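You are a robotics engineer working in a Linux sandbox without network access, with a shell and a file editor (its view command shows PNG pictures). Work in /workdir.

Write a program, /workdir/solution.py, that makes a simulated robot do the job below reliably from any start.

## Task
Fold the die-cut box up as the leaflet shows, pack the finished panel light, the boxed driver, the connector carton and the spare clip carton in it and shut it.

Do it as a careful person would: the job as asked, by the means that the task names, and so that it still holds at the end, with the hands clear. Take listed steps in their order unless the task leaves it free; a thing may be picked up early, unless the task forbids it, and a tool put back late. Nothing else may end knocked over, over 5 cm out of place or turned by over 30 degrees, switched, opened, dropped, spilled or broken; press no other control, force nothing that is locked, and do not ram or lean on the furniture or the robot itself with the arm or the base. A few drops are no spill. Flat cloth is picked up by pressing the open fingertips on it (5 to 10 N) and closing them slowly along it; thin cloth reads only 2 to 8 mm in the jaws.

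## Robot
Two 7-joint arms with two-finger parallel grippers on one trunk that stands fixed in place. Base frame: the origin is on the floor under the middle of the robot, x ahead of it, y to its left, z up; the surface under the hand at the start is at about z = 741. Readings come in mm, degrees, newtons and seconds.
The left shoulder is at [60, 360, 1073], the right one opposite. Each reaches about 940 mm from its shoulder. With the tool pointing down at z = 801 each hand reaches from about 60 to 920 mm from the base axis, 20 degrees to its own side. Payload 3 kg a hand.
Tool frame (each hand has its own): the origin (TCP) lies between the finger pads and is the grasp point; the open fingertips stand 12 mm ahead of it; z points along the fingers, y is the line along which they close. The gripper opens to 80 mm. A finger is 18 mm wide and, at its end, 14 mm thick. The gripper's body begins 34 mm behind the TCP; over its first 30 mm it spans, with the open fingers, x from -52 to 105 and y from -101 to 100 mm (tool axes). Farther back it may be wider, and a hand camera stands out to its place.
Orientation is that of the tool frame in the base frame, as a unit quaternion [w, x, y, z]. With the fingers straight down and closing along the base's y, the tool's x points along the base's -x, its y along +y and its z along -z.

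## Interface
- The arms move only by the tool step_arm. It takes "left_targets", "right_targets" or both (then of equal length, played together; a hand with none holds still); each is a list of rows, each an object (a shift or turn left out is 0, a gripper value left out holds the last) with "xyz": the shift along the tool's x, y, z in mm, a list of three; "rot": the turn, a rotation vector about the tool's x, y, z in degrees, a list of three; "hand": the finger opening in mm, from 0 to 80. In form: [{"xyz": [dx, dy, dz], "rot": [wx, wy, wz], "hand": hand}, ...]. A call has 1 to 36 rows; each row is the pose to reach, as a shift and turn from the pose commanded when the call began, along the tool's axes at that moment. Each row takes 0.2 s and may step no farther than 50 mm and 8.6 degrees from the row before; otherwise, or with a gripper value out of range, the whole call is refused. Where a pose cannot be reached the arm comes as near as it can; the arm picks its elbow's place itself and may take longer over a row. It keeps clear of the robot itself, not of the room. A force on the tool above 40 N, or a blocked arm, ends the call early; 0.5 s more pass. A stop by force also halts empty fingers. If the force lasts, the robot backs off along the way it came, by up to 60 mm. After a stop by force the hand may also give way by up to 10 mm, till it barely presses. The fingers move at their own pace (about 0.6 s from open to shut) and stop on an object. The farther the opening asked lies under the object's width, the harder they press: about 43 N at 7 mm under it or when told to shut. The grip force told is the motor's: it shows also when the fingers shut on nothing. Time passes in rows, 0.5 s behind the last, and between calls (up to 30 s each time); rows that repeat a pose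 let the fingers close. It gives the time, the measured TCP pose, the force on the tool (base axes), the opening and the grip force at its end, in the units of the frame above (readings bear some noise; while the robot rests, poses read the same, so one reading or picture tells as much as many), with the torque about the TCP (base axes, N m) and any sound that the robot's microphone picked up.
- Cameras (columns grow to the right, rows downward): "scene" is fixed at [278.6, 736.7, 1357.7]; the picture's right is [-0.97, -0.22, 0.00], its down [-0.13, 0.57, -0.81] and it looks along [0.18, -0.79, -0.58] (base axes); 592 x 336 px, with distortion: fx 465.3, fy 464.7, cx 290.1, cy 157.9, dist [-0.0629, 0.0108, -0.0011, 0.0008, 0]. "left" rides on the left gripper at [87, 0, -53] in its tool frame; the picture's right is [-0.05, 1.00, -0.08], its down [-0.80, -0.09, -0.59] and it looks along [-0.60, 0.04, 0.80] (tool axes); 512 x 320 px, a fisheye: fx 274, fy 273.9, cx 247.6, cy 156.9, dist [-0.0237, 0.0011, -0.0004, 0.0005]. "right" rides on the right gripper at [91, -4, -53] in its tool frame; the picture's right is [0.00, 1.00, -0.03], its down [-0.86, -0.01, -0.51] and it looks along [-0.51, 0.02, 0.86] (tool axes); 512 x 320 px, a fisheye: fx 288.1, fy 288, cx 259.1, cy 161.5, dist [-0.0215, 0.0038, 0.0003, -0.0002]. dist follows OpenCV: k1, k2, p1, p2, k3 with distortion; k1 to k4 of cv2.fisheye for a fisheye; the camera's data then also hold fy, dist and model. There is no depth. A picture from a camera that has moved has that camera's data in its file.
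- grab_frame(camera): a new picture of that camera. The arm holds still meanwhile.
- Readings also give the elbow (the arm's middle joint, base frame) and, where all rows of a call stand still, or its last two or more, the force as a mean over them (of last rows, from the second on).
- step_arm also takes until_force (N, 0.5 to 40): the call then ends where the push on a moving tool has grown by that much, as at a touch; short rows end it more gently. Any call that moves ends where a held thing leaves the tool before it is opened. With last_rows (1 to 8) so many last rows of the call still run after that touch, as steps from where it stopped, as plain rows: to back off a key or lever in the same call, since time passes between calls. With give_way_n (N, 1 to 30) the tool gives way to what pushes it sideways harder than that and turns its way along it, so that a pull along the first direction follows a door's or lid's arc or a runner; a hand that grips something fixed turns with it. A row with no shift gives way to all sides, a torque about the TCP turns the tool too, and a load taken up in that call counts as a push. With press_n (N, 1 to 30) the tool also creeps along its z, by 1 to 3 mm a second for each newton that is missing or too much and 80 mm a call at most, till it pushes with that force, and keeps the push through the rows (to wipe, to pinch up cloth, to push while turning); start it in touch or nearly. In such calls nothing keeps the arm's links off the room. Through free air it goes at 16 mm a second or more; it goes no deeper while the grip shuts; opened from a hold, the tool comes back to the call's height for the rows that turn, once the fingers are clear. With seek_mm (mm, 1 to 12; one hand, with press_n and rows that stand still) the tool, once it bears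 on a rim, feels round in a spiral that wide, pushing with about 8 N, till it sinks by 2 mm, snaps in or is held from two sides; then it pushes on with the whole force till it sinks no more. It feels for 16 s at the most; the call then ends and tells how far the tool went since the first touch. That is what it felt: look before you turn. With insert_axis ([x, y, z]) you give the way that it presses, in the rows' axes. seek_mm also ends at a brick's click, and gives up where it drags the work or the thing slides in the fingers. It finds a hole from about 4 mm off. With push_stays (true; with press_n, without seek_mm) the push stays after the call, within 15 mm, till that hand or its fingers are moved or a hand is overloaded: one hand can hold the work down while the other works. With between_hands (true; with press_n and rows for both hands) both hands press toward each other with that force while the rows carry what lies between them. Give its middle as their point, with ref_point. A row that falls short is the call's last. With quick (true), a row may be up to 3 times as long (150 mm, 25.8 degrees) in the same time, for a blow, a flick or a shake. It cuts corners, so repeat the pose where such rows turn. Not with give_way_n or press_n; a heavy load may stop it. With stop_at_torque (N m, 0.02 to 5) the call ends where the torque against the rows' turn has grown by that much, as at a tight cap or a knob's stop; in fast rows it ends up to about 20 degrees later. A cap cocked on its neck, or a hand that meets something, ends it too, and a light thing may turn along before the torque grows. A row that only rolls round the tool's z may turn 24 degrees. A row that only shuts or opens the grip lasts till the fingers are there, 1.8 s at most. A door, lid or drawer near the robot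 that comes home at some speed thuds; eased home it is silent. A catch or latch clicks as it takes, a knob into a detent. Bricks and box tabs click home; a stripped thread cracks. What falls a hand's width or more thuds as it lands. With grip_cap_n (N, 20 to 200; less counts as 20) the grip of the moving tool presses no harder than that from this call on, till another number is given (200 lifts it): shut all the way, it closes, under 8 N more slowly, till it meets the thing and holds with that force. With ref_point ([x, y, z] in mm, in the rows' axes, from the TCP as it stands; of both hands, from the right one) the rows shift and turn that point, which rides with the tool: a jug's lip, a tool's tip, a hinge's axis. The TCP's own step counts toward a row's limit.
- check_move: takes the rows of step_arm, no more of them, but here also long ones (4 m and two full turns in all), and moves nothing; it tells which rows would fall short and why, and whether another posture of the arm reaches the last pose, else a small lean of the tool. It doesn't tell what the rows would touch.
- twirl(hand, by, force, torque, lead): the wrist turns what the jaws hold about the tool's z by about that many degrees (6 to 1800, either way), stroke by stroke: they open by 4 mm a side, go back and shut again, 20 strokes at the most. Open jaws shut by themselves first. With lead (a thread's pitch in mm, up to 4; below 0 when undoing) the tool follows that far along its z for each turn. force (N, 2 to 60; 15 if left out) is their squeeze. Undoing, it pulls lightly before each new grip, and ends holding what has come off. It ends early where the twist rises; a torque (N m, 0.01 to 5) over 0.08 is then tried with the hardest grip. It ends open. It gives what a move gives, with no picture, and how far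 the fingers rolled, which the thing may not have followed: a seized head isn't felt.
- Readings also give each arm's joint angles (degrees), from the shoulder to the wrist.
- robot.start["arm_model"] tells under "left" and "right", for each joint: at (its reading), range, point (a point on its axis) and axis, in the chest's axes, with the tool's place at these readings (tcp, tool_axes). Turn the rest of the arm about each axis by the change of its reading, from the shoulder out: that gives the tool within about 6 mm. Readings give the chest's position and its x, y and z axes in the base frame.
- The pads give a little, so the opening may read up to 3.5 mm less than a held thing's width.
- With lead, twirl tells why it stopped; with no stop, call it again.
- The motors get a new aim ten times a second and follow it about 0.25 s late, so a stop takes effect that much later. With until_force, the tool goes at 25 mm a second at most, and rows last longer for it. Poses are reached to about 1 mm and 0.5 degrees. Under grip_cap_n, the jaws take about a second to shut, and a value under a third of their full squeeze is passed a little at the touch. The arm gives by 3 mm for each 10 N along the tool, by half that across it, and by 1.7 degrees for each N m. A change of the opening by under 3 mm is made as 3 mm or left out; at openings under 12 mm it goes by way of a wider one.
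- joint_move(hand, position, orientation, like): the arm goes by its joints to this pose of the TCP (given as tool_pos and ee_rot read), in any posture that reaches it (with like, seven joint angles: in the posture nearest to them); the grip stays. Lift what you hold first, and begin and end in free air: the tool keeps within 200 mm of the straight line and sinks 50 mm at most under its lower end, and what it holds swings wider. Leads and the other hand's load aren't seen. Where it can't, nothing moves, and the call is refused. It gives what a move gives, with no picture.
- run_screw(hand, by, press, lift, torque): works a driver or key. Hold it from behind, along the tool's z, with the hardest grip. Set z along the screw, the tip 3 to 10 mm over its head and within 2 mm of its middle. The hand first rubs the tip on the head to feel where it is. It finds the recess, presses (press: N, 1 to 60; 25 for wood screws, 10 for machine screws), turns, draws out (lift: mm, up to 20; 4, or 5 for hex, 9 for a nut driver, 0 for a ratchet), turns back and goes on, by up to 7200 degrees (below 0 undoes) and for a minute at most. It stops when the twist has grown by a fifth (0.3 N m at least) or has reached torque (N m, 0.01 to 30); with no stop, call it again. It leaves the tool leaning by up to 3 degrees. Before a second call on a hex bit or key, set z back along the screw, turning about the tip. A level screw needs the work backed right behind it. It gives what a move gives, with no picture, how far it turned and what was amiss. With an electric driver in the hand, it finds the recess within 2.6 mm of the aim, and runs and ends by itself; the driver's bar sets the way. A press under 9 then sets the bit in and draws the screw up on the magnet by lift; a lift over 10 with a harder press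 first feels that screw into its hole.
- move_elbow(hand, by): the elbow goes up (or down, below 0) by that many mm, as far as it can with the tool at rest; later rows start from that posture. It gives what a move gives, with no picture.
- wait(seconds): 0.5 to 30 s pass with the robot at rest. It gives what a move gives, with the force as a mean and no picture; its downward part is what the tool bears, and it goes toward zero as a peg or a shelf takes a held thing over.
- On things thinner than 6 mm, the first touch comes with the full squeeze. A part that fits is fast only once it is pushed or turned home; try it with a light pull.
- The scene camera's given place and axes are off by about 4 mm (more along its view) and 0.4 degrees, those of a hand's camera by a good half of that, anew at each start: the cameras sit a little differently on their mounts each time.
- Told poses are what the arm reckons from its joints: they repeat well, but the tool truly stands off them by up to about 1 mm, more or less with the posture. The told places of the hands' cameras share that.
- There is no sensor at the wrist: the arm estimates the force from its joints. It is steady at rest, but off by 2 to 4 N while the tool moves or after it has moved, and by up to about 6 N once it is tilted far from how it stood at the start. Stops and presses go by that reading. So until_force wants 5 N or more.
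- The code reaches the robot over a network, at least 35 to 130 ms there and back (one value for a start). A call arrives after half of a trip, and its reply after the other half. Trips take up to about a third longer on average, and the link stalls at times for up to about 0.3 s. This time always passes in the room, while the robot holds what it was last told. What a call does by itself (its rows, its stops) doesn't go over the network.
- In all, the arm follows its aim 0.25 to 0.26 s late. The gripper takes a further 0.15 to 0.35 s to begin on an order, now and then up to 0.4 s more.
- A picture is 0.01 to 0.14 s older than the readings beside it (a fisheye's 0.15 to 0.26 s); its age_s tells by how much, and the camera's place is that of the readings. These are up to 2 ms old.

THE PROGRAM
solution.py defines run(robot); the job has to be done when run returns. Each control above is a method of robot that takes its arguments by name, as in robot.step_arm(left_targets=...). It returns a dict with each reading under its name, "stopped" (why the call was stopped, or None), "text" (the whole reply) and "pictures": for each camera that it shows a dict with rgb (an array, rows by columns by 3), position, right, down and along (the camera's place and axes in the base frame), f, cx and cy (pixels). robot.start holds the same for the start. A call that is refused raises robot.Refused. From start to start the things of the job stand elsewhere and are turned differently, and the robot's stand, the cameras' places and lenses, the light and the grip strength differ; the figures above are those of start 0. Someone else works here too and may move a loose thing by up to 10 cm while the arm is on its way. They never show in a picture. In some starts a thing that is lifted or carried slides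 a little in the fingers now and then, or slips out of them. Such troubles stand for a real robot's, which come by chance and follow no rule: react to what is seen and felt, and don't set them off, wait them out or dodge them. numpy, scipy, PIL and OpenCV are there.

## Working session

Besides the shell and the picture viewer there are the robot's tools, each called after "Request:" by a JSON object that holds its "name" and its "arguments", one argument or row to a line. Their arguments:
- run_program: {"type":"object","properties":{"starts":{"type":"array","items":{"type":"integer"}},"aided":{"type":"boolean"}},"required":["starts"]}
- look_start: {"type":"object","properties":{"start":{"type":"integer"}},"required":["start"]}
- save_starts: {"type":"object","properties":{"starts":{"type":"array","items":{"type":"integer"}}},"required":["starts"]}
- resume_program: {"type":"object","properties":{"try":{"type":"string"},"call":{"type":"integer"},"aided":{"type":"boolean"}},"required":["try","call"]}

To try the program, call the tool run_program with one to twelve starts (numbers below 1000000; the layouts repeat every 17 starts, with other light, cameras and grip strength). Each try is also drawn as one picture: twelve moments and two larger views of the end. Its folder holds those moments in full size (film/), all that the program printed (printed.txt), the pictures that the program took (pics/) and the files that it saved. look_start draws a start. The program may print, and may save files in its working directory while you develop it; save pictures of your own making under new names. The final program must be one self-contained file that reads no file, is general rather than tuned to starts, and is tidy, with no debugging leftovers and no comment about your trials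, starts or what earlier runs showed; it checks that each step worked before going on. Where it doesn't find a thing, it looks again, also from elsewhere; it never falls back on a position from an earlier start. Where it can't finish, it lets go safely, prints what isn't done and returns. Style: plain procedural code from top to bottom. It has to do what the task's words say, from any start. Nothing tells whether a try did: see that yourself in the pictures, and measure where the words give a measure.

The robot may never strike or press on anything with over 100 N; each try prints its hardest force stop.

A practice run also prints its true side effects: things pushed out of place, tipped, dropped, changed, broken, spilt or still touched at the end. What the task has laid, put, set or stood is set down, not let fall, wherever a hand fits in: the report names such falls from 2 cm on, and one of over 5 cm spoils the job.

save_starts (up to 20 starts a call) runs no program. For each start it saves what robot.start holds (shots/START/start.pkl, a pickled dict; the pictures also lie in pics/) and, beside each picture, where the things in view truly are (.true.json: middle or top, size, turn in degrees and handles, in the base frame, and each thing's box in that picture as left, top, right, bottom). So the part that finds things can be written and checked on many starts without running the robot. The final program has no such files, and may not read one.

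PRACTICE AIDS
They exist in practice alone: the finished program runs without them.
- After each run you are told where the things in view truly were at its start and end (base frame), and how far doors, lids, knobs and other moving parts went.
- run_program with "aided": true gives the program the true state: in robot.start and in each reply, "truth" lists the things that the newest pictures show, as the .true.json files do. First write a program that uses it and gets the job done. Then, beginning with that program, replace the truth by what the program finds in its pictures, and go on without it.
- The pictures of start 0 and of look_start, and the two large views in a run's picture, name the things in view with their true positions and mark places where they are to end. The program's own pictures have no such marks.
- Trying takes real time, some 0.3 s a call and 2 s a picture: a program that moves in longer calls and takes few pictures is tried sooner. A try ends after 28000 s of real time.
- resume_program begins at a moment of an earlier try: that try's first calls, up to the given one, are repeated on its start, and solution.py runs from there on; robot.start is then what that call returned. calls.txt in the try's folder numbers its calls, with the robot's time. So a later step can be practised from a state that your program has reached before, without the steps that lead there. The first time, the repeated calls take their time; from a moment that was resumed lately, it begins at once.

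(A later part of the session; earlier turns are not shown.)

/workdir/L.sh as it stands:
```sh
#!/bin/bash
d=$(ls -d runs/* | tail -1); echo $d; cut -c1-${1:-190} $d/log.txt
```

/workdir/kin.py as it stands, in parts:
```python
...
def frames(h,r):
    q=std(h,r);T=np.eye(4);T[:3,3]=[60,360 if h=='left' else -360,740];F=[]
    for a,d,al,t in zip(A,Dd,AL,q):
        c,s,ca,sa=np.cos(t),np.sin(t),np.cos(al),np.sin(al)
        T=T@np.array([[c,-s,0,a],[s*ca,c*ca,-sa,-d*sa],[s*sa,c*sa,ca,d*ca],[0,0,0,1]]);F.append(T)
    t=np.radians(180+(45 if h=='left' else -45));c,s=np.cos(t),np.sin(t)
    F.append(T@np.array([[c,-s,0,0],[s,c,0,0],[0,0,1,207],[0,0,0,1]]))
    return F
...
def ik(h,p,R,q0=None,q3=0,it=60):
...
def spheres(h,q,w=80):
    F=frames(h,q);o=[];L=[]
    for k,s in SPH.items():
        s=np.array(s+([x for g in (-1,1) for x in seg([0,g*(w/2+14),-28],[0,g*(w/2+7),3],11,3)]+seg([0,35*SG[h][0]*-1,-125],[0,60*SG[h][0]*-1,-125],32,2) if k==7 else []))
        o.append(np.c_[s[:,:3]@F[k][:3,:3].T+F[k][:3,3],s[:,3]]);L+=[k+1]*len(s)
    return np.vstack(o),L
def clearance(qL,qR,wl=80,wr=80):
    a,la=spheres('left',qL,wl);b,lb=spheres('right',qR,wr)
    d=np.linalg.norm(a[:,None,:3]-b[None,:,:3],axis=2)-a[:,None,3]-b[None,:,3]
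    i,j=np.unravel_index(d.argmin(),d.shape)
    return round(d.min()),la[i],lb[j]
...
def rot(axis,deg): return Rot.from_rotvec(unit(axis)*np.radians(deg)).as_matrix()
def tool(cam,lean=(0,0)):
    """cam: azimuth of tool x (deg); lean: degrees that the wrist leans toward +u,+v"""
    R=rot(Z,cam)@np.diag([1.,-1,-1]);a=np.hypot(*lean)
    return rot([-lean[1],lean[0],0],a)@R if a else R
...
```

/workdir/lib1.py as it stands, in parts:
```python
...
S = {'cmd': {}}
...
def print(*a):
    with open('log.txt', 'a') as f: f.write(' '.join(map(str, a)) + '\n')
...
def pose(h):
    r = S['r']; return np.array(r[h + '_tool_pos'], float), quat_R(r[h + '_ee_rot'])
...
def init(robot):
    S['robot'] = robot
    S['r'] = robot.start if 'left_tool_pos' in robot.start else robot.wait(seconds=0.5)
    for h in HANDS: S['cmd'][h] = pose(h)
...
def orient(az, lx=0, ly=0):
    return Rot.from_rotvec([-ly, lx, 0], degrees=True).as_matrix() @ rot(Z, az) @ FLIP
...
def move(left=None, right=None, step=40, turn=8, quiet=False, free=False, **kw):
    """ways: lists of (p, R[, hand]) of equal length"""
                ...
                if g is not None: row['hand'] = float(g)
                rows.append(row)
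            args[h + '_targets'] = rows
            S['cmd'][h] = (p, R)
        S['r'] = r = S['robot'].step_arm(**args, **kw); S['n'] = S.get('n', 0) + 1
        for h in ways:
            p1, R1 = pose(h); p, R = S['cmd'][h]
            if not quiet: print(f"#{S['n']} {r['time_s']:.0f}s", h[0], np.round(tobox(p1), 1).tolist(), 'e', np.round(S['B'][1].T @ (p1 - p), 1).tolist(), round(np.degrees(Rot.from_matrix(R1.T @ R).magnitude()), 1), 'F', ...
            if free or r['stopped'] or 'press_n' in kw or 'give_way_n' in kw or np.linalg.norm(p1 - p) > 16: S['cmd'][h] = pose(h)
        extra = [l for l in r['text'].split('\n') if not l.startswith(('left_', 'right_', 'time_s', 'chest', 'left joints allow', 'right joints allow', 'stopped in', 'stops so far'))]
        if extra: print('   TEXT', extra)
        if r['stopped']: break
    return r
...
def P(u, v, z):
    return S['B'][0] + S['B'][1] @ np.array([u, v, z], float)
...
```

```bash
cd /workdir
cat kin.py; cat t1.py; cat tr.py; cat cam.py
```

```text
import numpy as np
from scipy.spatial.transform import Rotation as Rot
A=[0,0,0,82.5,-82.5,0,88];Dd=[333,0,316,0,384,0,0];AL=np.radians([0,-90,90,90,-90,90,90])
LO=np.array([-164,-99,-164,6,-164,-33,-209.]);HI=np.array([164,99,164,174,164,179,119.])
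def std(h,r):
    s=-1 if h=='left' else 1
    return np.radians([s*r[0],r[1],s*r[2],-r[3],s*r[4],180-r[5],s*(r[6]+45)])
def frames(h,r):
    q=std(h,r);T=np.eye(4);T[:3,3]=[60,360 if h=='left' else -360,740];F=[]
    for a,d,al,t in zip(A,Dd,AL,q):
        c,s,ca,sa=np.cos(t),np.sin(t),np.cos(al),np.sin(al)
        T=T@np.array([[c,-s,0,a],[s*ca,c*ca,-sa,-d*sa],[s*sa,c*sa,ca,d*ca],[0,0,0,1]]);F.append(T)
    t=np.radians(180+(45 if h=='left' else -45));c,s=np.cos(t),np.sin(t)
    F.append(T@np.array([[c,-s,0,0],[s,c,0,0],[0,0,1,207],[0,0,0,1]]))
    return F
SG={'left':np.array([-1,1,-1,-1,-1,-1,-1]),'right':np.array([1,1,1,-1,1,-1,1])}
def ik(h,p,R,q0=None,q3=0,it=60):
    if q0 is None:
        az=np.degrees(np.arctan2(p[1]-(360 if h=='left' else -360),p[0]-60));s=SG[h][0]
        yaw=np.degrees(np.arctan2(-R[0,1],R[1,1])) if abs(R[2,1])<abs(R[2,0]) else np.degrees(np.arctan2(-R[1,0],-R[0,0]))
        q0=np.array([s*az,30,0,110,0,40,(s*(az-yaw)+225)%360-225.])
    q=np.array(q0,float)
    if q3 is not None:q[2]=q3
    for i in range(it):
        F=frames(h,q);T=F[-1]
        e=np.r_[p-T[:3,3],300*Rot.from_matrix(R@T[:3,:3].T).as_rotvec()]
        if np.linalg.norm(e)<0.2:break
        J=np.array([np.r_[np.cross(f[:3,2],T[:3,3]-f[:3,3]),300*f[:3,2]] for f in F[:7]]).T*SG[h]
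        if q3 is not None:J[:,2]=0
        dq=np.degrees(J.T@np.linalg.solve(J@J.T+200*np.eye(6),e))
        q=np.clip(q+dq*min(1,15/np.abs(dq).max()),LO,HI);q[3]=max(q[3],28)
    return q,np.linalg.norm(e)
def seg(a,b,r,n=5): return [np.r_[np.array(a)+(np.array(b)-np.array(a))*t,r] for t in np.linspace(0,1,n)]
SPH={2:seg([0,0,-220],[0,0,-70],62),3:seg([0,0,-60],[0,0,60],62),4:seg([0,0,-310],[0,0,-210],60)+seg([0,80,-200],[0,80,-60],32,6)+seg([0,60,0],[0,85,0],48,2)+seg([0,25,-180],[0,55,-130],42,2),
 5:seg([0,0,-70],[0,0,10],50)+seg([40,0,0],[88,0,0],48,2),6:seg([0,0,-45],[0,0,80],46,6),
 7:seg([0,-75,-80],[0,75,-80],32,8)+seg([0,-82,-54],[0,82,-54],22,10)+seg([30,0,-120],[60,0,-120],32,2)+seg([87,0,-53],[87,0,-53],21,1)+seg([35,0,-85],[75,0,-60],8,4)}
SPH[7]=[s for s in SPH[7] if s[2]!=-120]
SPH[7]+=seg([-36,0,-75],[-36,0,-75],20,1)
def spheres(h,q,w=80):
    F=frames(h,q);o=[];L=[]
    for k,s in SPH.items():
        s=np.array(s+([x for g in (-1,1) for x in seg([0,g*(w/2+14),-28],[0,g*(w/2+7),3],11,3)]+seg([0,35*SG[h][0]*-1,-125],[0,60*SG[h][0]*-1,-125],32,2) if k==7 else []))
        o.append(np.c_[s[:,:3]@F[k][:3,:3].T+F[k][:3,3],s[:,3]]);L+=[k+1]*len(s)
    return np.vstack(o),L
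def clearance(qL,qR,wl=80,wr=80):
    a,la=spheres('left',qL,wl);b,lb=spheres('right',qR,wr)
    d=np.linalg.norm(a[:,None,:3]-b[None,:,:3],axis=2)-a[:,None,3]-b[None,:,3]
    i,j=np.unravel_index(d.argmin(),d.shape)
    return round(d.min()),la[i],lb[j]
Z=np.array([0,0,1.])
def unit(v):
    v=np.asarray(v,float);return v/np.linalg.norm(v)
def rot(axis,deg): return Rot.from_rotvec(unit(axis)*np.radians(deg)).as_matrix()
def tool(cam,lean=(0,0)):
    """cam: azimuth of tool x (deg); lean: degrees that the wrist leans toward +u,+v"""
    R=rot(Z,cam)@np.diag([1.,-1,-1]);a=np.hypot(*lean)
    return rot([-lean[1],lean[0],0],a)@R if a else R
def pair(c,L,R):
    c=np.array([c[0],c[1],741.])
    qL,eL=ik('left',c+L[0],tool(*L[1:]));qR,eR=ik('right',c+R[0],tool(*R[1:]))
    return clearance(qL,qR),round(eL),round(eR),qL.round().astype(int).tolist(),qR.round().astype(int).tolist()
def show(name,L,R,cs=((500,50),(500,-140),(590,50),(590,-140))):
    o=[pair(c,L,R) for c in cs]
    print(name.ljust(14),' | '.join(f"{x[0][0]:4d}({x[0][1]}{x[0][2]}) e{x[1]},{x[2]} q4 {x[3][3]},{x[4][3]}" for x in o),'q7',o[0][3][6],o[0][4][6])
from kin import *
A=np.array
cs=((480,50),(480,-140),(590,50),(590,-140))
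print('far side stage 1 (left pushes)')
show('start',(A([182,30,12]),0),(A([-50,-30,15]),180),cs)
show('end',(A([120,30,55]),0),(A([-50,-30,15]),180),cs)
show('end lean',(A([120,45,55]),0),(A([-60,-45,15]),180,(-10,0)),cs)
show('end140 lean',(A([96,45,42]),0),(A([-60,-45,15]),180,(-15,0)),cs)
print('far side stage 1 (right pushes)')
show('start',(A([-50,30,15]),180),(A([182,-30,12]),0),cs)
show('end',(A([-50,30,15]),180),(A([120,-30,55]),0),cs)
show('end lean',(A([-60,45,15]),180,(-10,0)),(A([120,-45,55]),0),cs)
show('end140 lean',(A([-60,45,15]),180,(-15,0)),(A([96,-45,42]),0),cs)
print('near side (right pushes)')
show('start',(A([50,30,15]),0),(A([-182,-30,12]),180),cs)
show('end',(A([50,45,15]),0),(A([-120,-45,55]),180),cs)
show('end lean',(A([50,45,15]),0),(A([-120,-45,55]),180,(-20,0)),cs)
show('end lean',(A([15,45,15]),0),(A([-120,-45,55]),180,(-25,0)),cs)
print('both')
show('both',(A([96,40,42]),0),(A([-100,-40,42]),180,(-20,0)),cs)
show('both',(A([96,20,42]),0),(A([-100,-20,42]),180,(-20,0)),cs)
show('both',(A([96,20,42]),0),(A([-96,-20,42]),180),cs)
import json,glob,pickle
def truths(s):
    T={}
    for f in glob.glob(f'shots/{s}/pics/*.true.json'):
        d=json.load(open(f))
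        for t in (d if isinstance(d,list) else d.get('things',d)): T[t['name']]=t
    return T
E=[300,330,290,470,400,430,450,370,415,440,385,335,350,353,485,440,460]
if __name__=='__main__':
    for s in range(17):
        T=truths(s);g=lambda n:[int(x) for x in T[n]['centre'][:2]]+[int(T[n]['yaw'])] if n in T else None
        b=g('die-cut box');b[2]=b[2]%360-180
        print(s,'edge',E[s],'box',b,'lamp',g('finished panel light'),g('boxed driver'),g('connector carton'),g('spare clip carton'))
import numpy as np, cv2
def project(c, P):
    d = np.asarray(P, float) - c['position']
    x, y, z = d @ c['right'], d @ c['down'], d @ c['along']
    k = c['dist']
    if c['model'] == 'fisheye':
        r = np.hypot(x, y) + 1e-9; t = np.arctan2(r, z); t2 = t * t
        s = t * (1 + t2 * (k[0] + t2 * (k[1] + t2 * (k[2] + t2 * k[3])))) / r
        a, b = x * s, y * s
    else:
        x, y = x / z, y / z; r2 = x * x + y * y
        s = 1 + r2 * (k[0] + r2 * (k[1] + r2 * k[4]))
        a = x * s + 2 * k[2] * x * y + k[3] * (r2 + 2 * x * x); b = y * s + k[2] * (r2 + 2 * y * y) + 2 * k[3] * x * y
    return np.stack([c['cx'] + c['f'] * a, c['cy'] + c['fy'] * b], -1)
```

View /workdir/runs/025_start13/film.png

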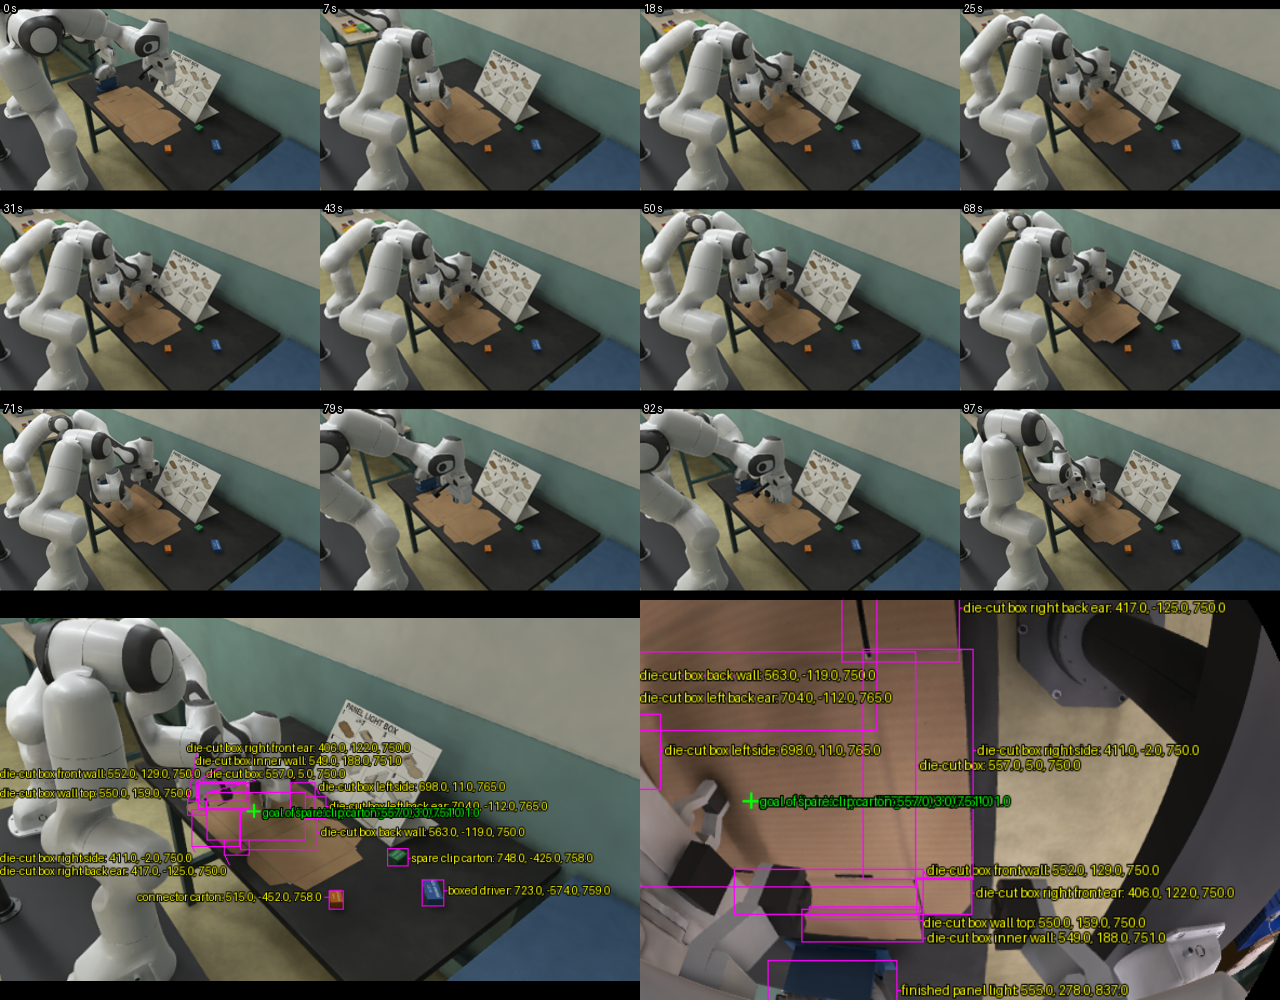

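```bash
cd /workdir && cat >> kin.py <<'E'
def pair2(c,L,R):
    Q=rot(Z,c[2]);o=np.array([c[0],c[1],741.])
    qL,eL=ik('left',o+Q@np.array(L[0],float),Q@tool(*L[1:3]));qR,eR=ik('right',o+Q@np.array(R[0],float),Q@tool(*R[1:3]))
    return clearance(qL,qR,L[3] if len(L)>3 else 0,R[3] if len(R)>3 else 0),round(eL),round(eR),qL.round().astype(int).tolist(),qR.round().astype(int).tolist()
CS=[(480,60),(480,-140),(590,60),(590,-140)]
def show2(name,L,R,yaw=10,cs=CS):
    o=[pair2((*c,yaw),L,R) for c in cs]
    print(name.ljust(14),' | '.join(f"{x[0][0]:4d}({x[0][1]}{x[0][2]}) e{x[1]},{x[2]} q4 {x[3][3]},{x[4][3]}" for x in o),'q7',o[0][3][6],o[0][4][6])
E
cat > t1.py <<'E'
from kin import *
print(clearance([8,48,25,101,-8,37,-143],[30,5,10,145,-6,27,-36],0,60))
for yaw in (0,12):
  print('yaw',yaw)
  for lean in ((-15,-10),(-10,-15)):
    H=((-65,-10,16),180,lean)
    show2('far0',((148,20,15),90,(3,0),60),H,yaw)
    show2('far1',((118,20,52),90,(3,0),60),H,yaw)
    show2('farH',((148,20,90),90,(3,0),60),H,yaw)
  for az,lean in ((0,(0,20)),(90,(0,20)),(45,(5,20)),(0,(5,30))):
    H=((65,10,16),az,lean)
    print(az,lean)
    show2('near1',H,((-118,-20,52),270,(-3,0),60),yaw)
    show2('nearH',H,((-148,-20,90),270,(-3,0),60),yaw)
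  show2('A140',((98,0,40),0,(0,18)),((-98,0,40),180,(0,-18)),yaw)
  show2('A15',((185,0,20),0,(0,18)),((-185,0,20),180,(0,-18)),yaw)
E
python3 t1.py
```

```text
(77, 6, 8)
yaw 0
far0             82(88) e0,0 q4 104,127 |   82(88) e0,0 q4 69,158 |   82(88) e0,0 q4 72,119 |   44(68) e195,0 q4 28,140 q7 -66 113
far1             58(88) e0,0 q4 112,127 |   58(88) e0,0 q4 80,158 |   58(88) e0,0 q4 84,119 |   43(88) e71,0 q4 28,140 q7 -65 113
farH             94(88) e0,0 q4 106,127 |   94(88) e0,0 q4 72,158 |   94(88) e0,0 q4 75,119 |   42(88) e166,0 q4 28,140 q7 -65 113
far0             79(88) e0,2 q4 104,133 |   31(65) e0,0 q4 69,141 |   78(88) e0,0 q4 72,118 |   40(68) e195,0 q4 28,131 q7 -66 83
far1             56(88) e0,2 q4 112,133 |    2(65) e0,0 q4 80,141 |   55(88) e0,0 q4 84,118 |   41(88) e71,0 q4 28,131 q7 -65 83
farH             93(88) e0,2 q4 106,133 |   38(65) e0,0 q4 72,141 |   92(88) e0,0 q4 75,118 |   39(88) e166,0 q4 28,131 q7 -65 83
0 (0, 20)
near1            10(68) e0,0 q4 122,137 |   37(68) e0,0 q4 99,162 |   16(68) e0,0 q4 102,123 |   43(68) e0,0 q4 74,146 q7 -201 -30
nearH            20(68) e0,0 q4 122,141 |   43(68) e0,0 q4 99,168 |   25(68) e0,0 q4 102,128 |   50(68) e0,0 q4 74,152 q7 -201 -28
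90 (0, 20)
near1            10(68) e0,0 q4 122,137 |   13(88) e0,0 q4 99,162 |   13(88) e0,0 q4 102,123 |   13(88) e0,0 q4 74,146 q7 -111 -30
nearH            20(68) e0,0 q4 122,141 |   43(68) e0,0 q4 99,168 |   25(68) e0,0 q4 102,128 |   46(88) e0,0 q4 74,152 q7 -111 -28
45 (5, 20)
near1            26(68) e0,0 q4 121,137 |   47(68) e0,0 q4 97,162 |   31(68) e0,0 q4 99,123 |   50(88) e0,0 q4 69,146 q7 -150 -30
nearH            37(68) e0,0 q4 121,141 |   55(68) e0,0 q4 97,168 |   41(68) e0,0 q4 99,128 |   61(68) e0,0 q4 69,152 q7 -150 -28
0 (5, 30)
near1            45(68) e17,0 q4 120,137 |   53(68) e0,0 q4 98,162 |   47(68) e0,0 q4 99,123 |   57(88) e0,0 q4 73,146 q7 -209 -30
nearH            56(68) e17,0 q4 120,141 |   61(68) e0,0 q4 98,168 |   56(68) e0,0 q4 99,128 |   70(68) e0,0 q4 73,152 q7 -209 -28
A140             55(67) e0,0 q4 118,132 |   29(65) e0,0 q4 92,151 |   60(67) e0,0 q4 95,119 |   62(55) e0,0 q4 61,137 q7 -188 -5
A15              74(45) e0,0 q4 99,135 |  104(55) e0,0 q4 68,155 |   60(45) e0,0 q4 66,127 |   97(55) e222,0 q4 28,146 q7 -183 -20
yaw 12
far0             82(88) e0,0 q4 109,137 |   82(88) e0,0 q4 79,158 |   82(88) e0,0 q4 79,121 |   63(55) e95,0 q4 28,131 q7 -57 29
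far1             58(88) e0,0 q4 116,137 |   58(88) e0,0 q4 87,158 |   58(88) e0,0 q4 89,121 |   45(65) e0,0 q4 46,131 q7 -55 29
farH             94(88) e0,0 q4 111,137 |   94(88) e0,0 q4 82,158 |   94(88) e0,0 q4 82,121 |   67(65) e55,0 q4 28,131 q7 -56 29
far0             78(88) e0,0 q4 109,128 |   41(65) e0,0 q4 79,143 |   78(88) e0,0 q4 79,117 |   77(88) e95,0 q4 28,132 q7 -57 -31
far1             55(88) e0,0 q4 116,128 |   14(65) e0,0 q4 87,143 |   55(88) e0,0 q4 89,117 |   51(65) e0,0 q4 46,132 q7 -55 -31
farH             92(88) e0,0 q4 111,128 |   48(65) e0,0 q4 82,143 |   92(88) e0,0 q4 82,117 |   73(65) e55,0 q4 28,132 q7 -56 -31
0 (0, 20)
near1            11(68) e0,0 q4 125,140 |   49(88) e0,0 q4 104,164 |   22(68) e0,0 q4 106,125 |   49(88) e0,0 q4 81,147 q7 -197 -45
nearH            21(68) e0,0 q4 125,146 |   55(68) e0,0 q4 104,171 |   30(68) e0,0 q4 106,132 |   64(68) e0,0 q4 81,153 q7 -197 -44
90 (0, 20)
near1            11(68) e0,0 q4 125,140 |   13(88) e0,0 q4 104,164 |   13(88) e0,0 q4 106,125 |   13(88) e0,0 q4 81,147 q7 -107 -45
nearH            21(68) e0,0 q4 125,146 |   46(88) e0,0 q4 104,171 |   30(68) e0,0 q4 106,132 |   46(88) e0,0 q4 81,153 q7 -107 -44
45 (5, 20)
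near1            28(68) e0,0 q4 124,140 |   50(88) e0,0 q4 102,164 |   36(68) e0,0 q4 104,125 |   50(88) e0,0 q4 78,147 q7 -146 -45
nearH            38(68) e0,0 q4 124,146 |   64(68) e0,0 q4 102,171 |   45(68) e0,0 q4 104,132 |   72(68) e0,0 q4 78,153 q7 -146 -44
0 (5, 30)
near1            45(68) e17,0 q4 123,140 |   55(68) e0,0 q4 102,164 |   48(68) e0,0 q4 104,125 |   57(88) e0,0 q4 81,147 q7 -209 -45
nearH            56(68) e17,0 q4 123,146 |   63(68) e0,0 q4 102,171 |   57(68) e0,0 q4 104,132 |   75(68) e0,0 q4 81,153 q7 -209 -44
A140             59(67) e0,0 q4 122,133 |   31(65) e0,0 q4 99,152 |   64(68) e0,0 q4 100,120 |   59(65) e0,0 q4 71,138 q7 -182 -16
A15             104(45) e0,0 q4 106,140 |  142(55) e0,0 q4 81,159 |  104(45) e0,0 q4 76,131 |  133(55) e81,0 q4 28,148 q7 -178 -34
```

```bash
cd /workdir && python3 - <<'E'
s=open('lib1.py').read()
s=s.replace("""        if extra: print('   TEXT', extra)
        if r['stopped']: break""","""        if extra and quiet != 2: print('   TEXT', [e.replace('hand out of reach, approached as far as the arm can', 'OOR') for e in extra])
        r['short'] = 'out of reach' in r['text']
        if r['short']:
            for h in ways: S['cmd'][h] = pose(h)
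        if r['stopped'] or r['short']: break""")
s=s.replace("if free or r['stopped'] or","if (free and a + 36 >= N) or r['stopped'] or")
open('lib1.py','w').write(s)
E
cat > m.py <<'E'

def run(robot):
    init(robot)
    S['B'] = (np.array([500, 0, 990.0]), np.eye(3))
    rng = np.random.default_rng(int(abs(S['r']['left_tool_pos'][0]) * 10))
    out = []
    home = lambda: move(left=[(P(0, 210, 0), S['cmd']['left'][1])], right=[(P(0, -210, 0), S['cmd']['right'][1])], step=48, quiet=2, free=True)
    home()
    for i in range(45):
        RL = orient(rng.choice([0, 45, 90, 135, 180]), rng.uniform(-10, 10), rng.uniform(0, 25))
        RR = orient(rng.choice([360, 315, 270, 225, 180]), rng.uniform(-10, 10), rng.uniform(-25, 0))
        a = np.radians(rng.choice([-1, 1]) * rng.uniform(40, 90) if rng.random() < 0.85 else rng.uniform(-40, 40))
        e = np.array([np.sin(a), np.cos(a), 0]); dz = Z * rng.uniform(-30, 30); c = P(rng.uniform(-20, 30), rng.uniform(-60, 60), 0)
        r = move(left=[(P(0, 230, 0), RL, 0), (c + e * 170 + dz + [0, 25, 0], RL, 0)], right=[(P(0, -230, 0), RR, 0), (c - e * 170 - dz - [0, 25, 0], RR, 0)], step=48, quiet=2, free=True)
        if not r['short']:
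            r = move(left=[(c + e * 40 + dz, RL)], right=[(c - e * 40 - dz, RR)], step=12, quiet=2, free=True)
        if 'meet the other' in r['text']: out.append((r['left_joint angles'], r['right_joint angles']))
        else: print(i, r['text'][:200])
        pickle.dump(out, open('meet.pkl', 'wb'))
        move(left=[(c + e * 170 + dz + [0, 45, 0], S['cmd']['left'][1])], right=[(c - e * 170 - dz - [0, 45, 0], S['cmd']['right'][1])], step=48, quiet=2, free=True)
        home()
    print(robot.check_move(left_targets=[{'xyz': (S['cmd']['left'][1].T @ [0, -400, 0]).tolist()}]))
E
cat lib1.py f1.py f2.py m.py > solution.py
```

```text
(no output)
```

Request:
{"name": "run_program", "arguments": {
  "starts": [14,3],
  "aided": true
}}

```text
start 14: the program ran to its end; ended at 504 s after 182 calls; force stops 17, the hardest at 61 N; side effects: none; picture: runs/026_start14/film.png
truly, at the start (base frame, mm): die-cut box middle [679.0, -60.0, 748.0], turned 178.0 degrees; finished panel light middle [672.0, 352.0, 835.0], turned 1.0 degrees; die-cut box inside top [679.0, -62.0, 750.0], turned 178.0 degrees; boxed driver middle [908.0, -394.0, 758.0], turned -175.0 degrees; connector carton middle [882.0, -334.0, 757.0], turned 29.0 degrees; spare clip carton middle [660.0, -492.0, 757.0], turned 32.0 degrees; die-cut box right front ear middle [538.0, 68.0, 748.0], turned to -0.0 degrees (shut 90.0, open 0.0); die-cut box right side middle [533.0, -55.0, 748.0], turned to 0.0 degrees (shut 90.0, open 0.0); die-cut box right lid wing middle [535.0, -302.0, 748.0], turned to 0.0 degrees (shut 90.0, open 0.0); die-cut box front wall middle [683.0, 64.0, 748.0], turned to -0.0 degrees (shut 90.0, open 0.0); die-cut box wall top middle [685.0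, 94.0, 748.0], turned to -0.0 degrees (shut 90.0, open 0.0); die-cut box inner wall middle [686.0, 123.0, 748.0], turned to -0.0 degrees (shut 90.0, open 0.0); spring clip middle [599.0, 345.0, 835.0], turned to -0.0 degrees (shut 0.0, open 140.0); die-cut box lid flap middle [667.0, -418.0, 748.0], turned to 0.0 degrees (shut 90.0, open 0.0); die-cut box right back ear middle [529.0, -179.0, 748.0], turned to 0.0 degrees (shut 90.0, open 0.0); die-cut box lid middle [671.0, -303.0, 748.0], turned to 0.0 degrees (shut 90.0, open 0.0)
truly, at the end (base frame, mm): die-cut box middle [679.0, -60.0, 748.0], turned 178.0 degrees; finished panel light middle [672.0, 352.0, 835.0], turned 1.0 degrees; die-cut box inside top [679.0, -62.0, 750.0], turned 178.0 degrees; boxed driver middle [908.0, -394.0, 758.0], turned -175.0 degrees; connector carton middle [882.0, -334.0, 757.0], turned 29.0 degrees; spare clip carton middle [660.0, -492.0, 757.0], turned 32.0 degrees; spring clip middle [599.0, 345.0, 835.0], turned to -0.0 degrees (shut 0.0, open 140.0); die-cut box right back ear middle [529.0, -179.0, 748.0], turned to 0.0 degrees (shut 90.0, open 0.0); die-cut box right lid wing middle [535.0, -302.0, 748.0], turned to 0.0 degrees (shut 90.0, open 0.0); die-cut box right front ear middle [538.0, 68.0, 748.0], turned to -0.0 degrees (shut 90.0, open 0.0); die-cut box right side middle [533.0, -55.0, 748.0], turned to 0.0 degrees (shut 90.0, open 0.0); die-cut box back wall middle [675.0, -184.0, 748.0], turned to -0.0 degrees (shut 90.0, open 0.0); die-cut box lid middle [671.0, -303.0, 748.0], turned to 0.0 degrees (shut 90.0, open 0.0); die-cut box inner wall middle [686.0, 123.0, 748.0], turned to -0.0 degrees (shut 90.0, open 0.0); spring clip middle [744.0, 347.0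, 835.0], turned to -0.0 degrees (shut 0.0, open 140.0); die-cut box wall top middle [685.0, 94.0, 748.0], turned to -0.0 degrees (shut 90.0, open 0.0)
truly, parts that move: die-cut box right front ear turns from 90 (shut) to 0 (open) degrees: -0 at the start, -0 to -0 on the way, -0 at the end; die-cut box right side turns from 90 (shut) to 0 (open) degrees: 0 at the start, 0 to 0 on the way, 0 at the end; die-cut box right lid wing turns from 90 (shut) to 0 (open) degrees: 0 at the start, 0 to 0 on the way, 0 at the end; die-cut box front wall turns from 90 (shut) to 0 (open) degrees: -0 at the start, -0 to -0 on the way, -0 at the end; die-cut box wall top turns from 90 (shut) to 0 (open) degrees: -0 at the start, -0 to -0 on the way, -0 at the end; die-cut box inner wall turns from 90 (shut) to 0 (open) degrees: -0 at the start, -0 to -0 on the way, -0 at the end; spring clip turns from 0 (shut) to 140 (open) degrees: -0 at the start, -0 to -0 on the way, -0 at the end; die-cut box lid flap turns from 90 (shut) to 0 (open) degrees: 0 at the start, 0 to 0 on the way, 0 at the end

start 3: the program ran to its end; ended at 512 s after 182 calls; force stops 15, the hardest at 62 N; side effects: none; picture: runs/026_start3/film.png
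truly, at the start (base frame, mm): die-cut box middle [662.0, 85.0, 740.0], turned 171.0 degrees; finished panel light middle [669.0, 366.0, 827.0], turned 3.0 degrees; die-cut box inside top [661.0, 83.0, 742.0], turned 171.0 degrees; boxed driver middle [934.0, -261.0, 750.0], turned 78.0 degrees; connector carton middle [757.0, -503.0, 749.0], turned -8.0 degrees; spare clip carton middle [749.0, -401.0, 749.0], turned 81.0 degrees; spring clip middle [596.0, 357.0, 827.0], turned to -0.0 degrees (shut 0.0, open 140.0); die-cut box right side middle [517.0, 107.0, 740.0], turned to 0.0 degrees (shut 90.0, open 0.0); die-cut box right front ear middle [536.0, 229.0, 740.0], turned to 0.0 degrees (shut 90.0, open 0.0); die-cut box front wall middle [681.0, 208.0, 740.0], turned to -0.0 degrees (shut 90.0, open 0.0); die-cut box wall top middle [685.0, 237.0, 740.0], turned to -0.0 degrees (shut 90.0, open 0.0); die-cut box inner wall middle [690.0, 266.0, 740.0], turned to -0.0 degrees (shut 90.0, open 0.0); spring clip middle [741.0, 364.0, 827.0], turned to -0.0 degrees (shut 0.0, open 140.0); die-cut box right lid wing middle [490.0, -138.0, 740.0], turned to 0.0 degrees (shut 90.0, open 0.0); die-cut box lid flap middle [607.0, -269.0, 740.0], turned to 0.0 degrees (shut 90.0, open 0.0); die-cut box right back ear middle [498.0, -15.0, 740.0], turned to 0.0 degrees (shut 90.0, open 0.0)
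truly, at the end (base frame, mm): die-cut box middle [662.0, 85.0, 740.0], turned 171.0 degrees; finished panel light middle [669.0, 366.0, 827.0], turned 3.0 degrees; die-cut box inside top [661.0, 83.0, 742.0], turned 171.0 degrees; boxed driver middle [934.0, -261.0, 750.0], turned 78.0 degrees; connector carton middle [757.0, -503.0, 749.0], turned -8.0 degrees; spare clip carton middle [749.0, -401.0, 749.0], turned 81.0 degrees; spring clip middle [596.0, 357.0, 827.0], turned to -0.0 degrees (shut 0.0, open 140.0); die-cut box right front ear middle [536.0, 229.0, 740.0], turned to 0.0 degrees (shut 90.0, open 0.0); die-cut box right lid wing middle [490.0, -138.0, 740.0], turned to 0.0 degrees (shut 90.0, open 0.0); die-cut box right side middle [517.0, 107.0, 740.0], turned to 0.0 degrees (shut 90.0, open 0.0); die-cut box lid flap middle [607.0, -269.0, 740.0], turned to 0.0 degrees (shut 90.0, open 0.0); die-cut box lid middle [625.0, -156.0, 740.0], turned to 0.0 degrees (shut 90.0, open 0.0); die-cut box front wall middle [681.0, 208.0, 740.0], turned to -0.0 degrees (shut 90.0, open 0.0); die-cut box wall top middle [685.0, 237.0, 740.0], turned to -0.0 degrees (shut 90.0, open 0.0); die-cut box right back ear middle [498.0, -15.0, 740.0], turned to 0.0 degrees (shut 90.0, open 0.0); die-cut box inner wall middle [690.0, 266.0, 740.0], turned to -0.0 degrees (shut 90.0, open 0.0)
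truly, parts that move: spring clip turns from 0 (shut) to 140 (open) degrees: -0 at the start, -0 to -0 on the way, -0 at the end; die-cut box right side turns from 90 (shut) to 0 (open) degrees: 0 at the start, 0 to 0 on the way, 0 at the end; die-cut box right front ear turns from 90 (shut) to 0 (open) degrees: 0 at the start, 0 to 0 on the way, 0 at the end; die-cut box front wall turns from 90 (shut) to 0 (open) degrees: -0 at the start, -0 to -0 on the way, -0 at the end; die-cut box wall top turns from 90 (shut) to 0 (open) degrees: -0 at the start, -0 to -0 on the way, -0 at the end; die-cut box inner wall turns from 90 (shut) to 0 (open) degrees: -0 at the start, -0 to -0 on the way, -0 at the end; spring clip turns from 0 (shut) to 140 (open) degrees: -0 at the start, -0 to -0 on the way, -0 at the end; die-cut box right lid wing turns from 90 (shut) to 0 (open) degrees: 0 at the start, 0 to 0 on the way, 0 at the end
```

```bash
cd /workdir; ./L.sh 500 | tail -5; cat > t2.py <<'E'
from kin import *
import pickle,glob
M=sum([pickle.load(open(f,'rb')) for f in glob.glob('runs/02[67]*/meet.pkl')],[])
from collections import defaultdict
d=defaultdict(list)
for a,b in M:
    c=clearance(a,b,0,0);d[c[1:]].append(c[0])
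for k in sorted(d):print(k,sorted(d[k]))
print([ (int(a[2]),int(b[2])) for a,b in M])
E
python3 t2.py
```

```text
left_ft_force: [-0.5, 1.9, -0.2]
left_torque: [-0.29, -0.14, -0.07]
left_grip_width: 0.0
left_grasp_force
{'stopped': None, 'text': 'left hand would fall short: row 1 (row 1: the arm would meet the other arm; short by 36.0 mm and 0.0 degrees; no clear posture reaches the last pose from here; it does with the tool turned by [0.0, -15.0, 3.0] degrees about the base axes)', 'left hand would fall short': 'row 1 (row 1: the arm would meet the other arm; short by 36.0 mm and 0.0 degrees; no clear posture reaches the last pose from here; it does with the tool turned by [0.0, -15.0, 3.0] degrees about the b
(6, 5) [15]
(7, 5) [-1, 17]
(7, 8) [-4, -3]
(8, 5) [42]
(8, 7) [0]
(8, 8) [-14, -13, -13, -10, -9, -9, -8, -5, -3, 0, 1, 2, 10]
[(93, 4), (85, 54), (78, 38), (66, 126), (79, 89), (63, 91), (55, 95), (62, 88), (98, 89), (79, 80), (111, 90), (93, 93), (-4, 18), (45, 31), (77, 6), (92, 94), (73, 101), (127, 76), (95, 74), (100, 90)]
```

```bash
cd /workdir && grep -E '^[0-9]+ ' runs/026_start3/log.txt | cut -c1-170 | head -40; grep -h "meet the other" runs/0*/log.txt | cut -c1-200 | head
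```

```text
0 time_s: 9.2
1 time_s: 19.9
2 time_s: 31.2
4 time_s: 53.1
5 time_s: 66.0
6 time_s: 77.8
7 time_s: 89.5
8 time_s: 100.6
9 time_s: 110.7
10 time_s: 121.7
12 time_s: 147.2
14 time_s: 168.4
16 time_s: 191.2
17 time_s: 203.7
18 time_s: 213.7
19 time_s: 225.3
21 time_s: 244.2
22 time_s: 256.6
23 time_s: 269.3
25 time_s: 293.3
27 time_s: 313.8
30 time_s: 347.4
31 time_s: 359.9
32 time_s: 369.5
33 time_s: 381.9
34 time_s: 395.4
35 time_s: 407.4
36 time_s: 417.9
37 time_s: 428.4
38 time_s: 440.9
39 time_s: 451.0
41 time_s: 471.0
42 time_s: 485.3
   TEXT ['right hand out of reach, approached as far as the arm can: row 2 (row 2: the arm would meet the other arm; short by 7.0 mm and 0.0 degrees)']
   TEXT ['right hand out of reach, approached as far as the arm can: row 1 (row 1: the arm would meet the other arm; short by 22.0 mm and 0.0 degrees)']
   TEXT ['right hand out of reach, approached as far as the arm can: row 1 (row 1: the arm would meet the other arm; short by 8.0 mm and 0.0 degrees)', 'stops so far: 1, the hardest at 40 N']
   TEXT ['right hand out of reach, approached as far as the arm can: row 1 (row 1: the arm would meet the other arm; short by 31.0 mm and 0.0 degrees)', 'stops so far: 1, the hardest at 40 N']
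   TEXT ['right hand out of reach, approached as far as the arm can: row 21 (row 21: the arm would meet the other arm; short by 26.0 mm and 6.0 degrees)']
   TEXT ['right hand out of reach, approached as far as the arm can: row 2 (row 2: the arm would meet the other arm; short by 4.0 mm and 0.0 degrees)']
   TEXT ['right hand out of reach, approached as far as the arm can: row 1 (row 1: the arm would meet the other arm; short by 4.0 mm and 0.0 degrees)']
   TEXT ['right hand out of reach, approached as far as the arm can: row 1 (row 1: the arm would meet the other arm; short by 35.0 mm and 0.0 degrees)']
   TEXT ['right hand out of reach, approached as far as the arm can: row 3 (row 3: the arm would meet the other arm; short by 6.0 mm and 0.0 degrees)']
   TEXT ['right hand out of reach, approached as far as the arm can: row 4 (row 4: the arm would meet the other arm; short by 19.0 mm and 0.0 degrees)']
```

View /workdir/runs/026_start3/film.png

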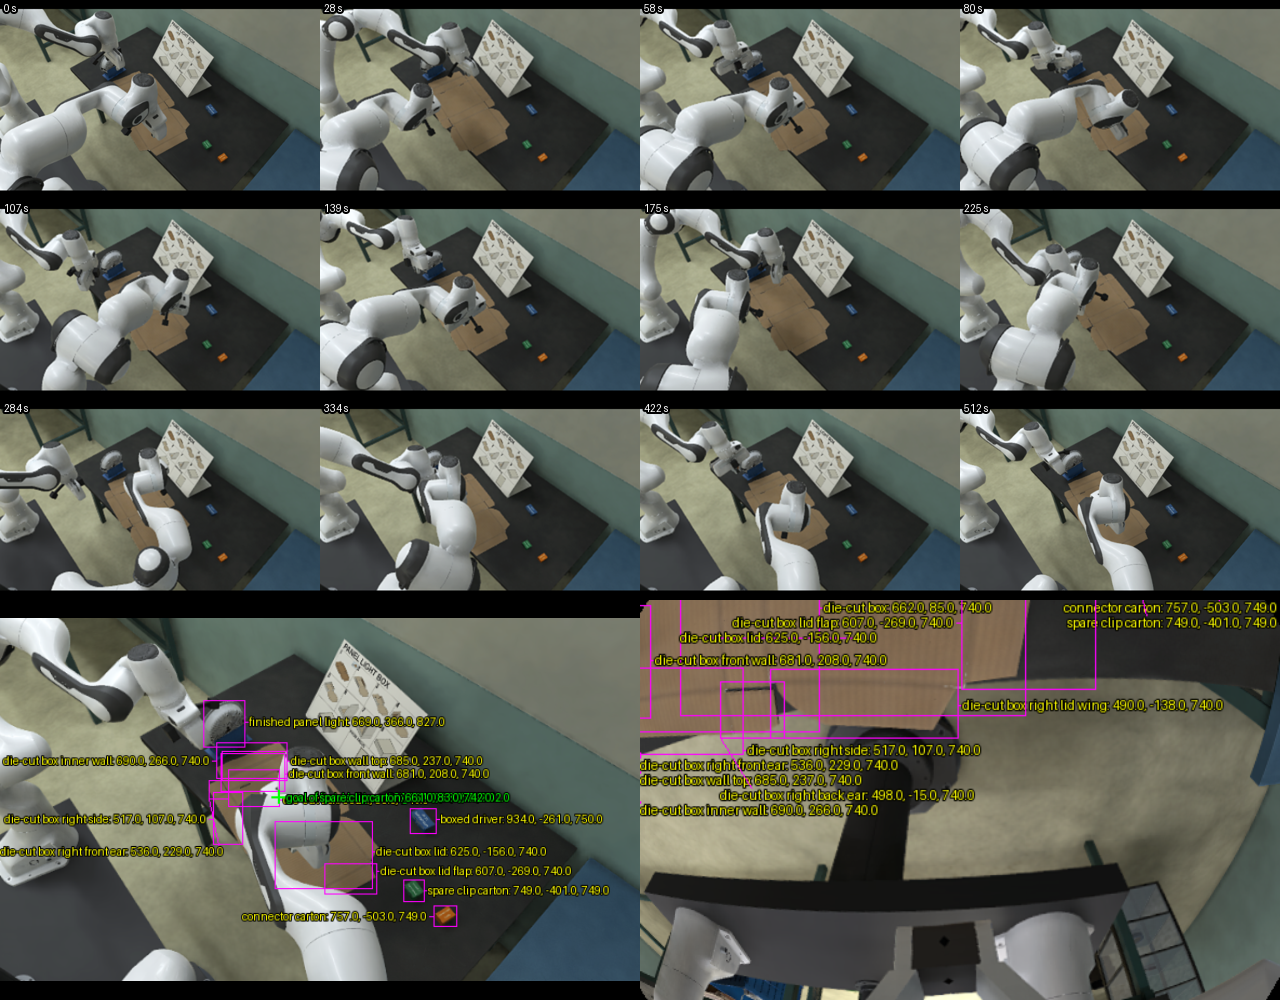

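```bash
cd /workdir && ls runs/025_start13/film; cat > t2.py <<'E'
from kin import *
qL,qR=[8,48,25,101,-8,37,-143],[30,5,10,145,-6,27,-36]
np.set_printoptions(suppress=True,precision=0)
for h,q in (('left',qL),('right',qR)):
    print([f[:3,3] for f in frames(h,q)[3:]], frames(h,q)[-1][:3,0]*100)
a,la=spheres('left',qL,0);b,lb=spheres('right',qR,60)
d=np.linalg.norm(a[:,None,:3]-b[None,:,:3],axis=2)-a[:,None,3]-b[None,:,3]
la=np.array(la);lb=np.array(lb)
for i in (5,6,7,8): print(i,[int(d[la==i][:,lb==j].min()) for j in (5,6,7,8)])
E
python3 t2.py; python3 -c "
from PIL import Image;import glob
f=sorted(glob.glob('/workdir/runs/025_start13/film/*'))[11];im=Image.open(f);print(f,im.size)
w,h=im.size;im.crop((0,0,w*0.6,h*0.75)).resize((int(w*1.2*640/w),int(h*1.5*640/w)),Image.LANCZOS).save('/workdir/v/a.png')"
```

```text
00_0s.png
01_7s.png
02_18s.png
03_25s.png
04_31s.png
05_43s.png
06_50s.png
07_68s.png
08_71s.png
09_79s.png
10_92s.png
11_97s.png
[array([ 337.,  286., 1229.]), array([556.,  88., 970.]), array([556.,  88., 970.]), array([630.,  40., 968.]), array([600.,   1., 767.])] [ 98.   7. -16.]
[array([ 147., -293., 1381.]), array([ 346., -121., 1090.]), array([ 346., -121., 1090.]), array([ 408.,  -58., 1094.]), array([421., -56., 888.])] [-15. -99.  -2.]
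5 [206, 149, 149, 147]
6 [216, 134, 102, 77]
7 [270, 171, 150, 93]
8 [294, 212, 163, 84]
/workdir/runs/025_start13/film/11_97s.png (640, 400)
```

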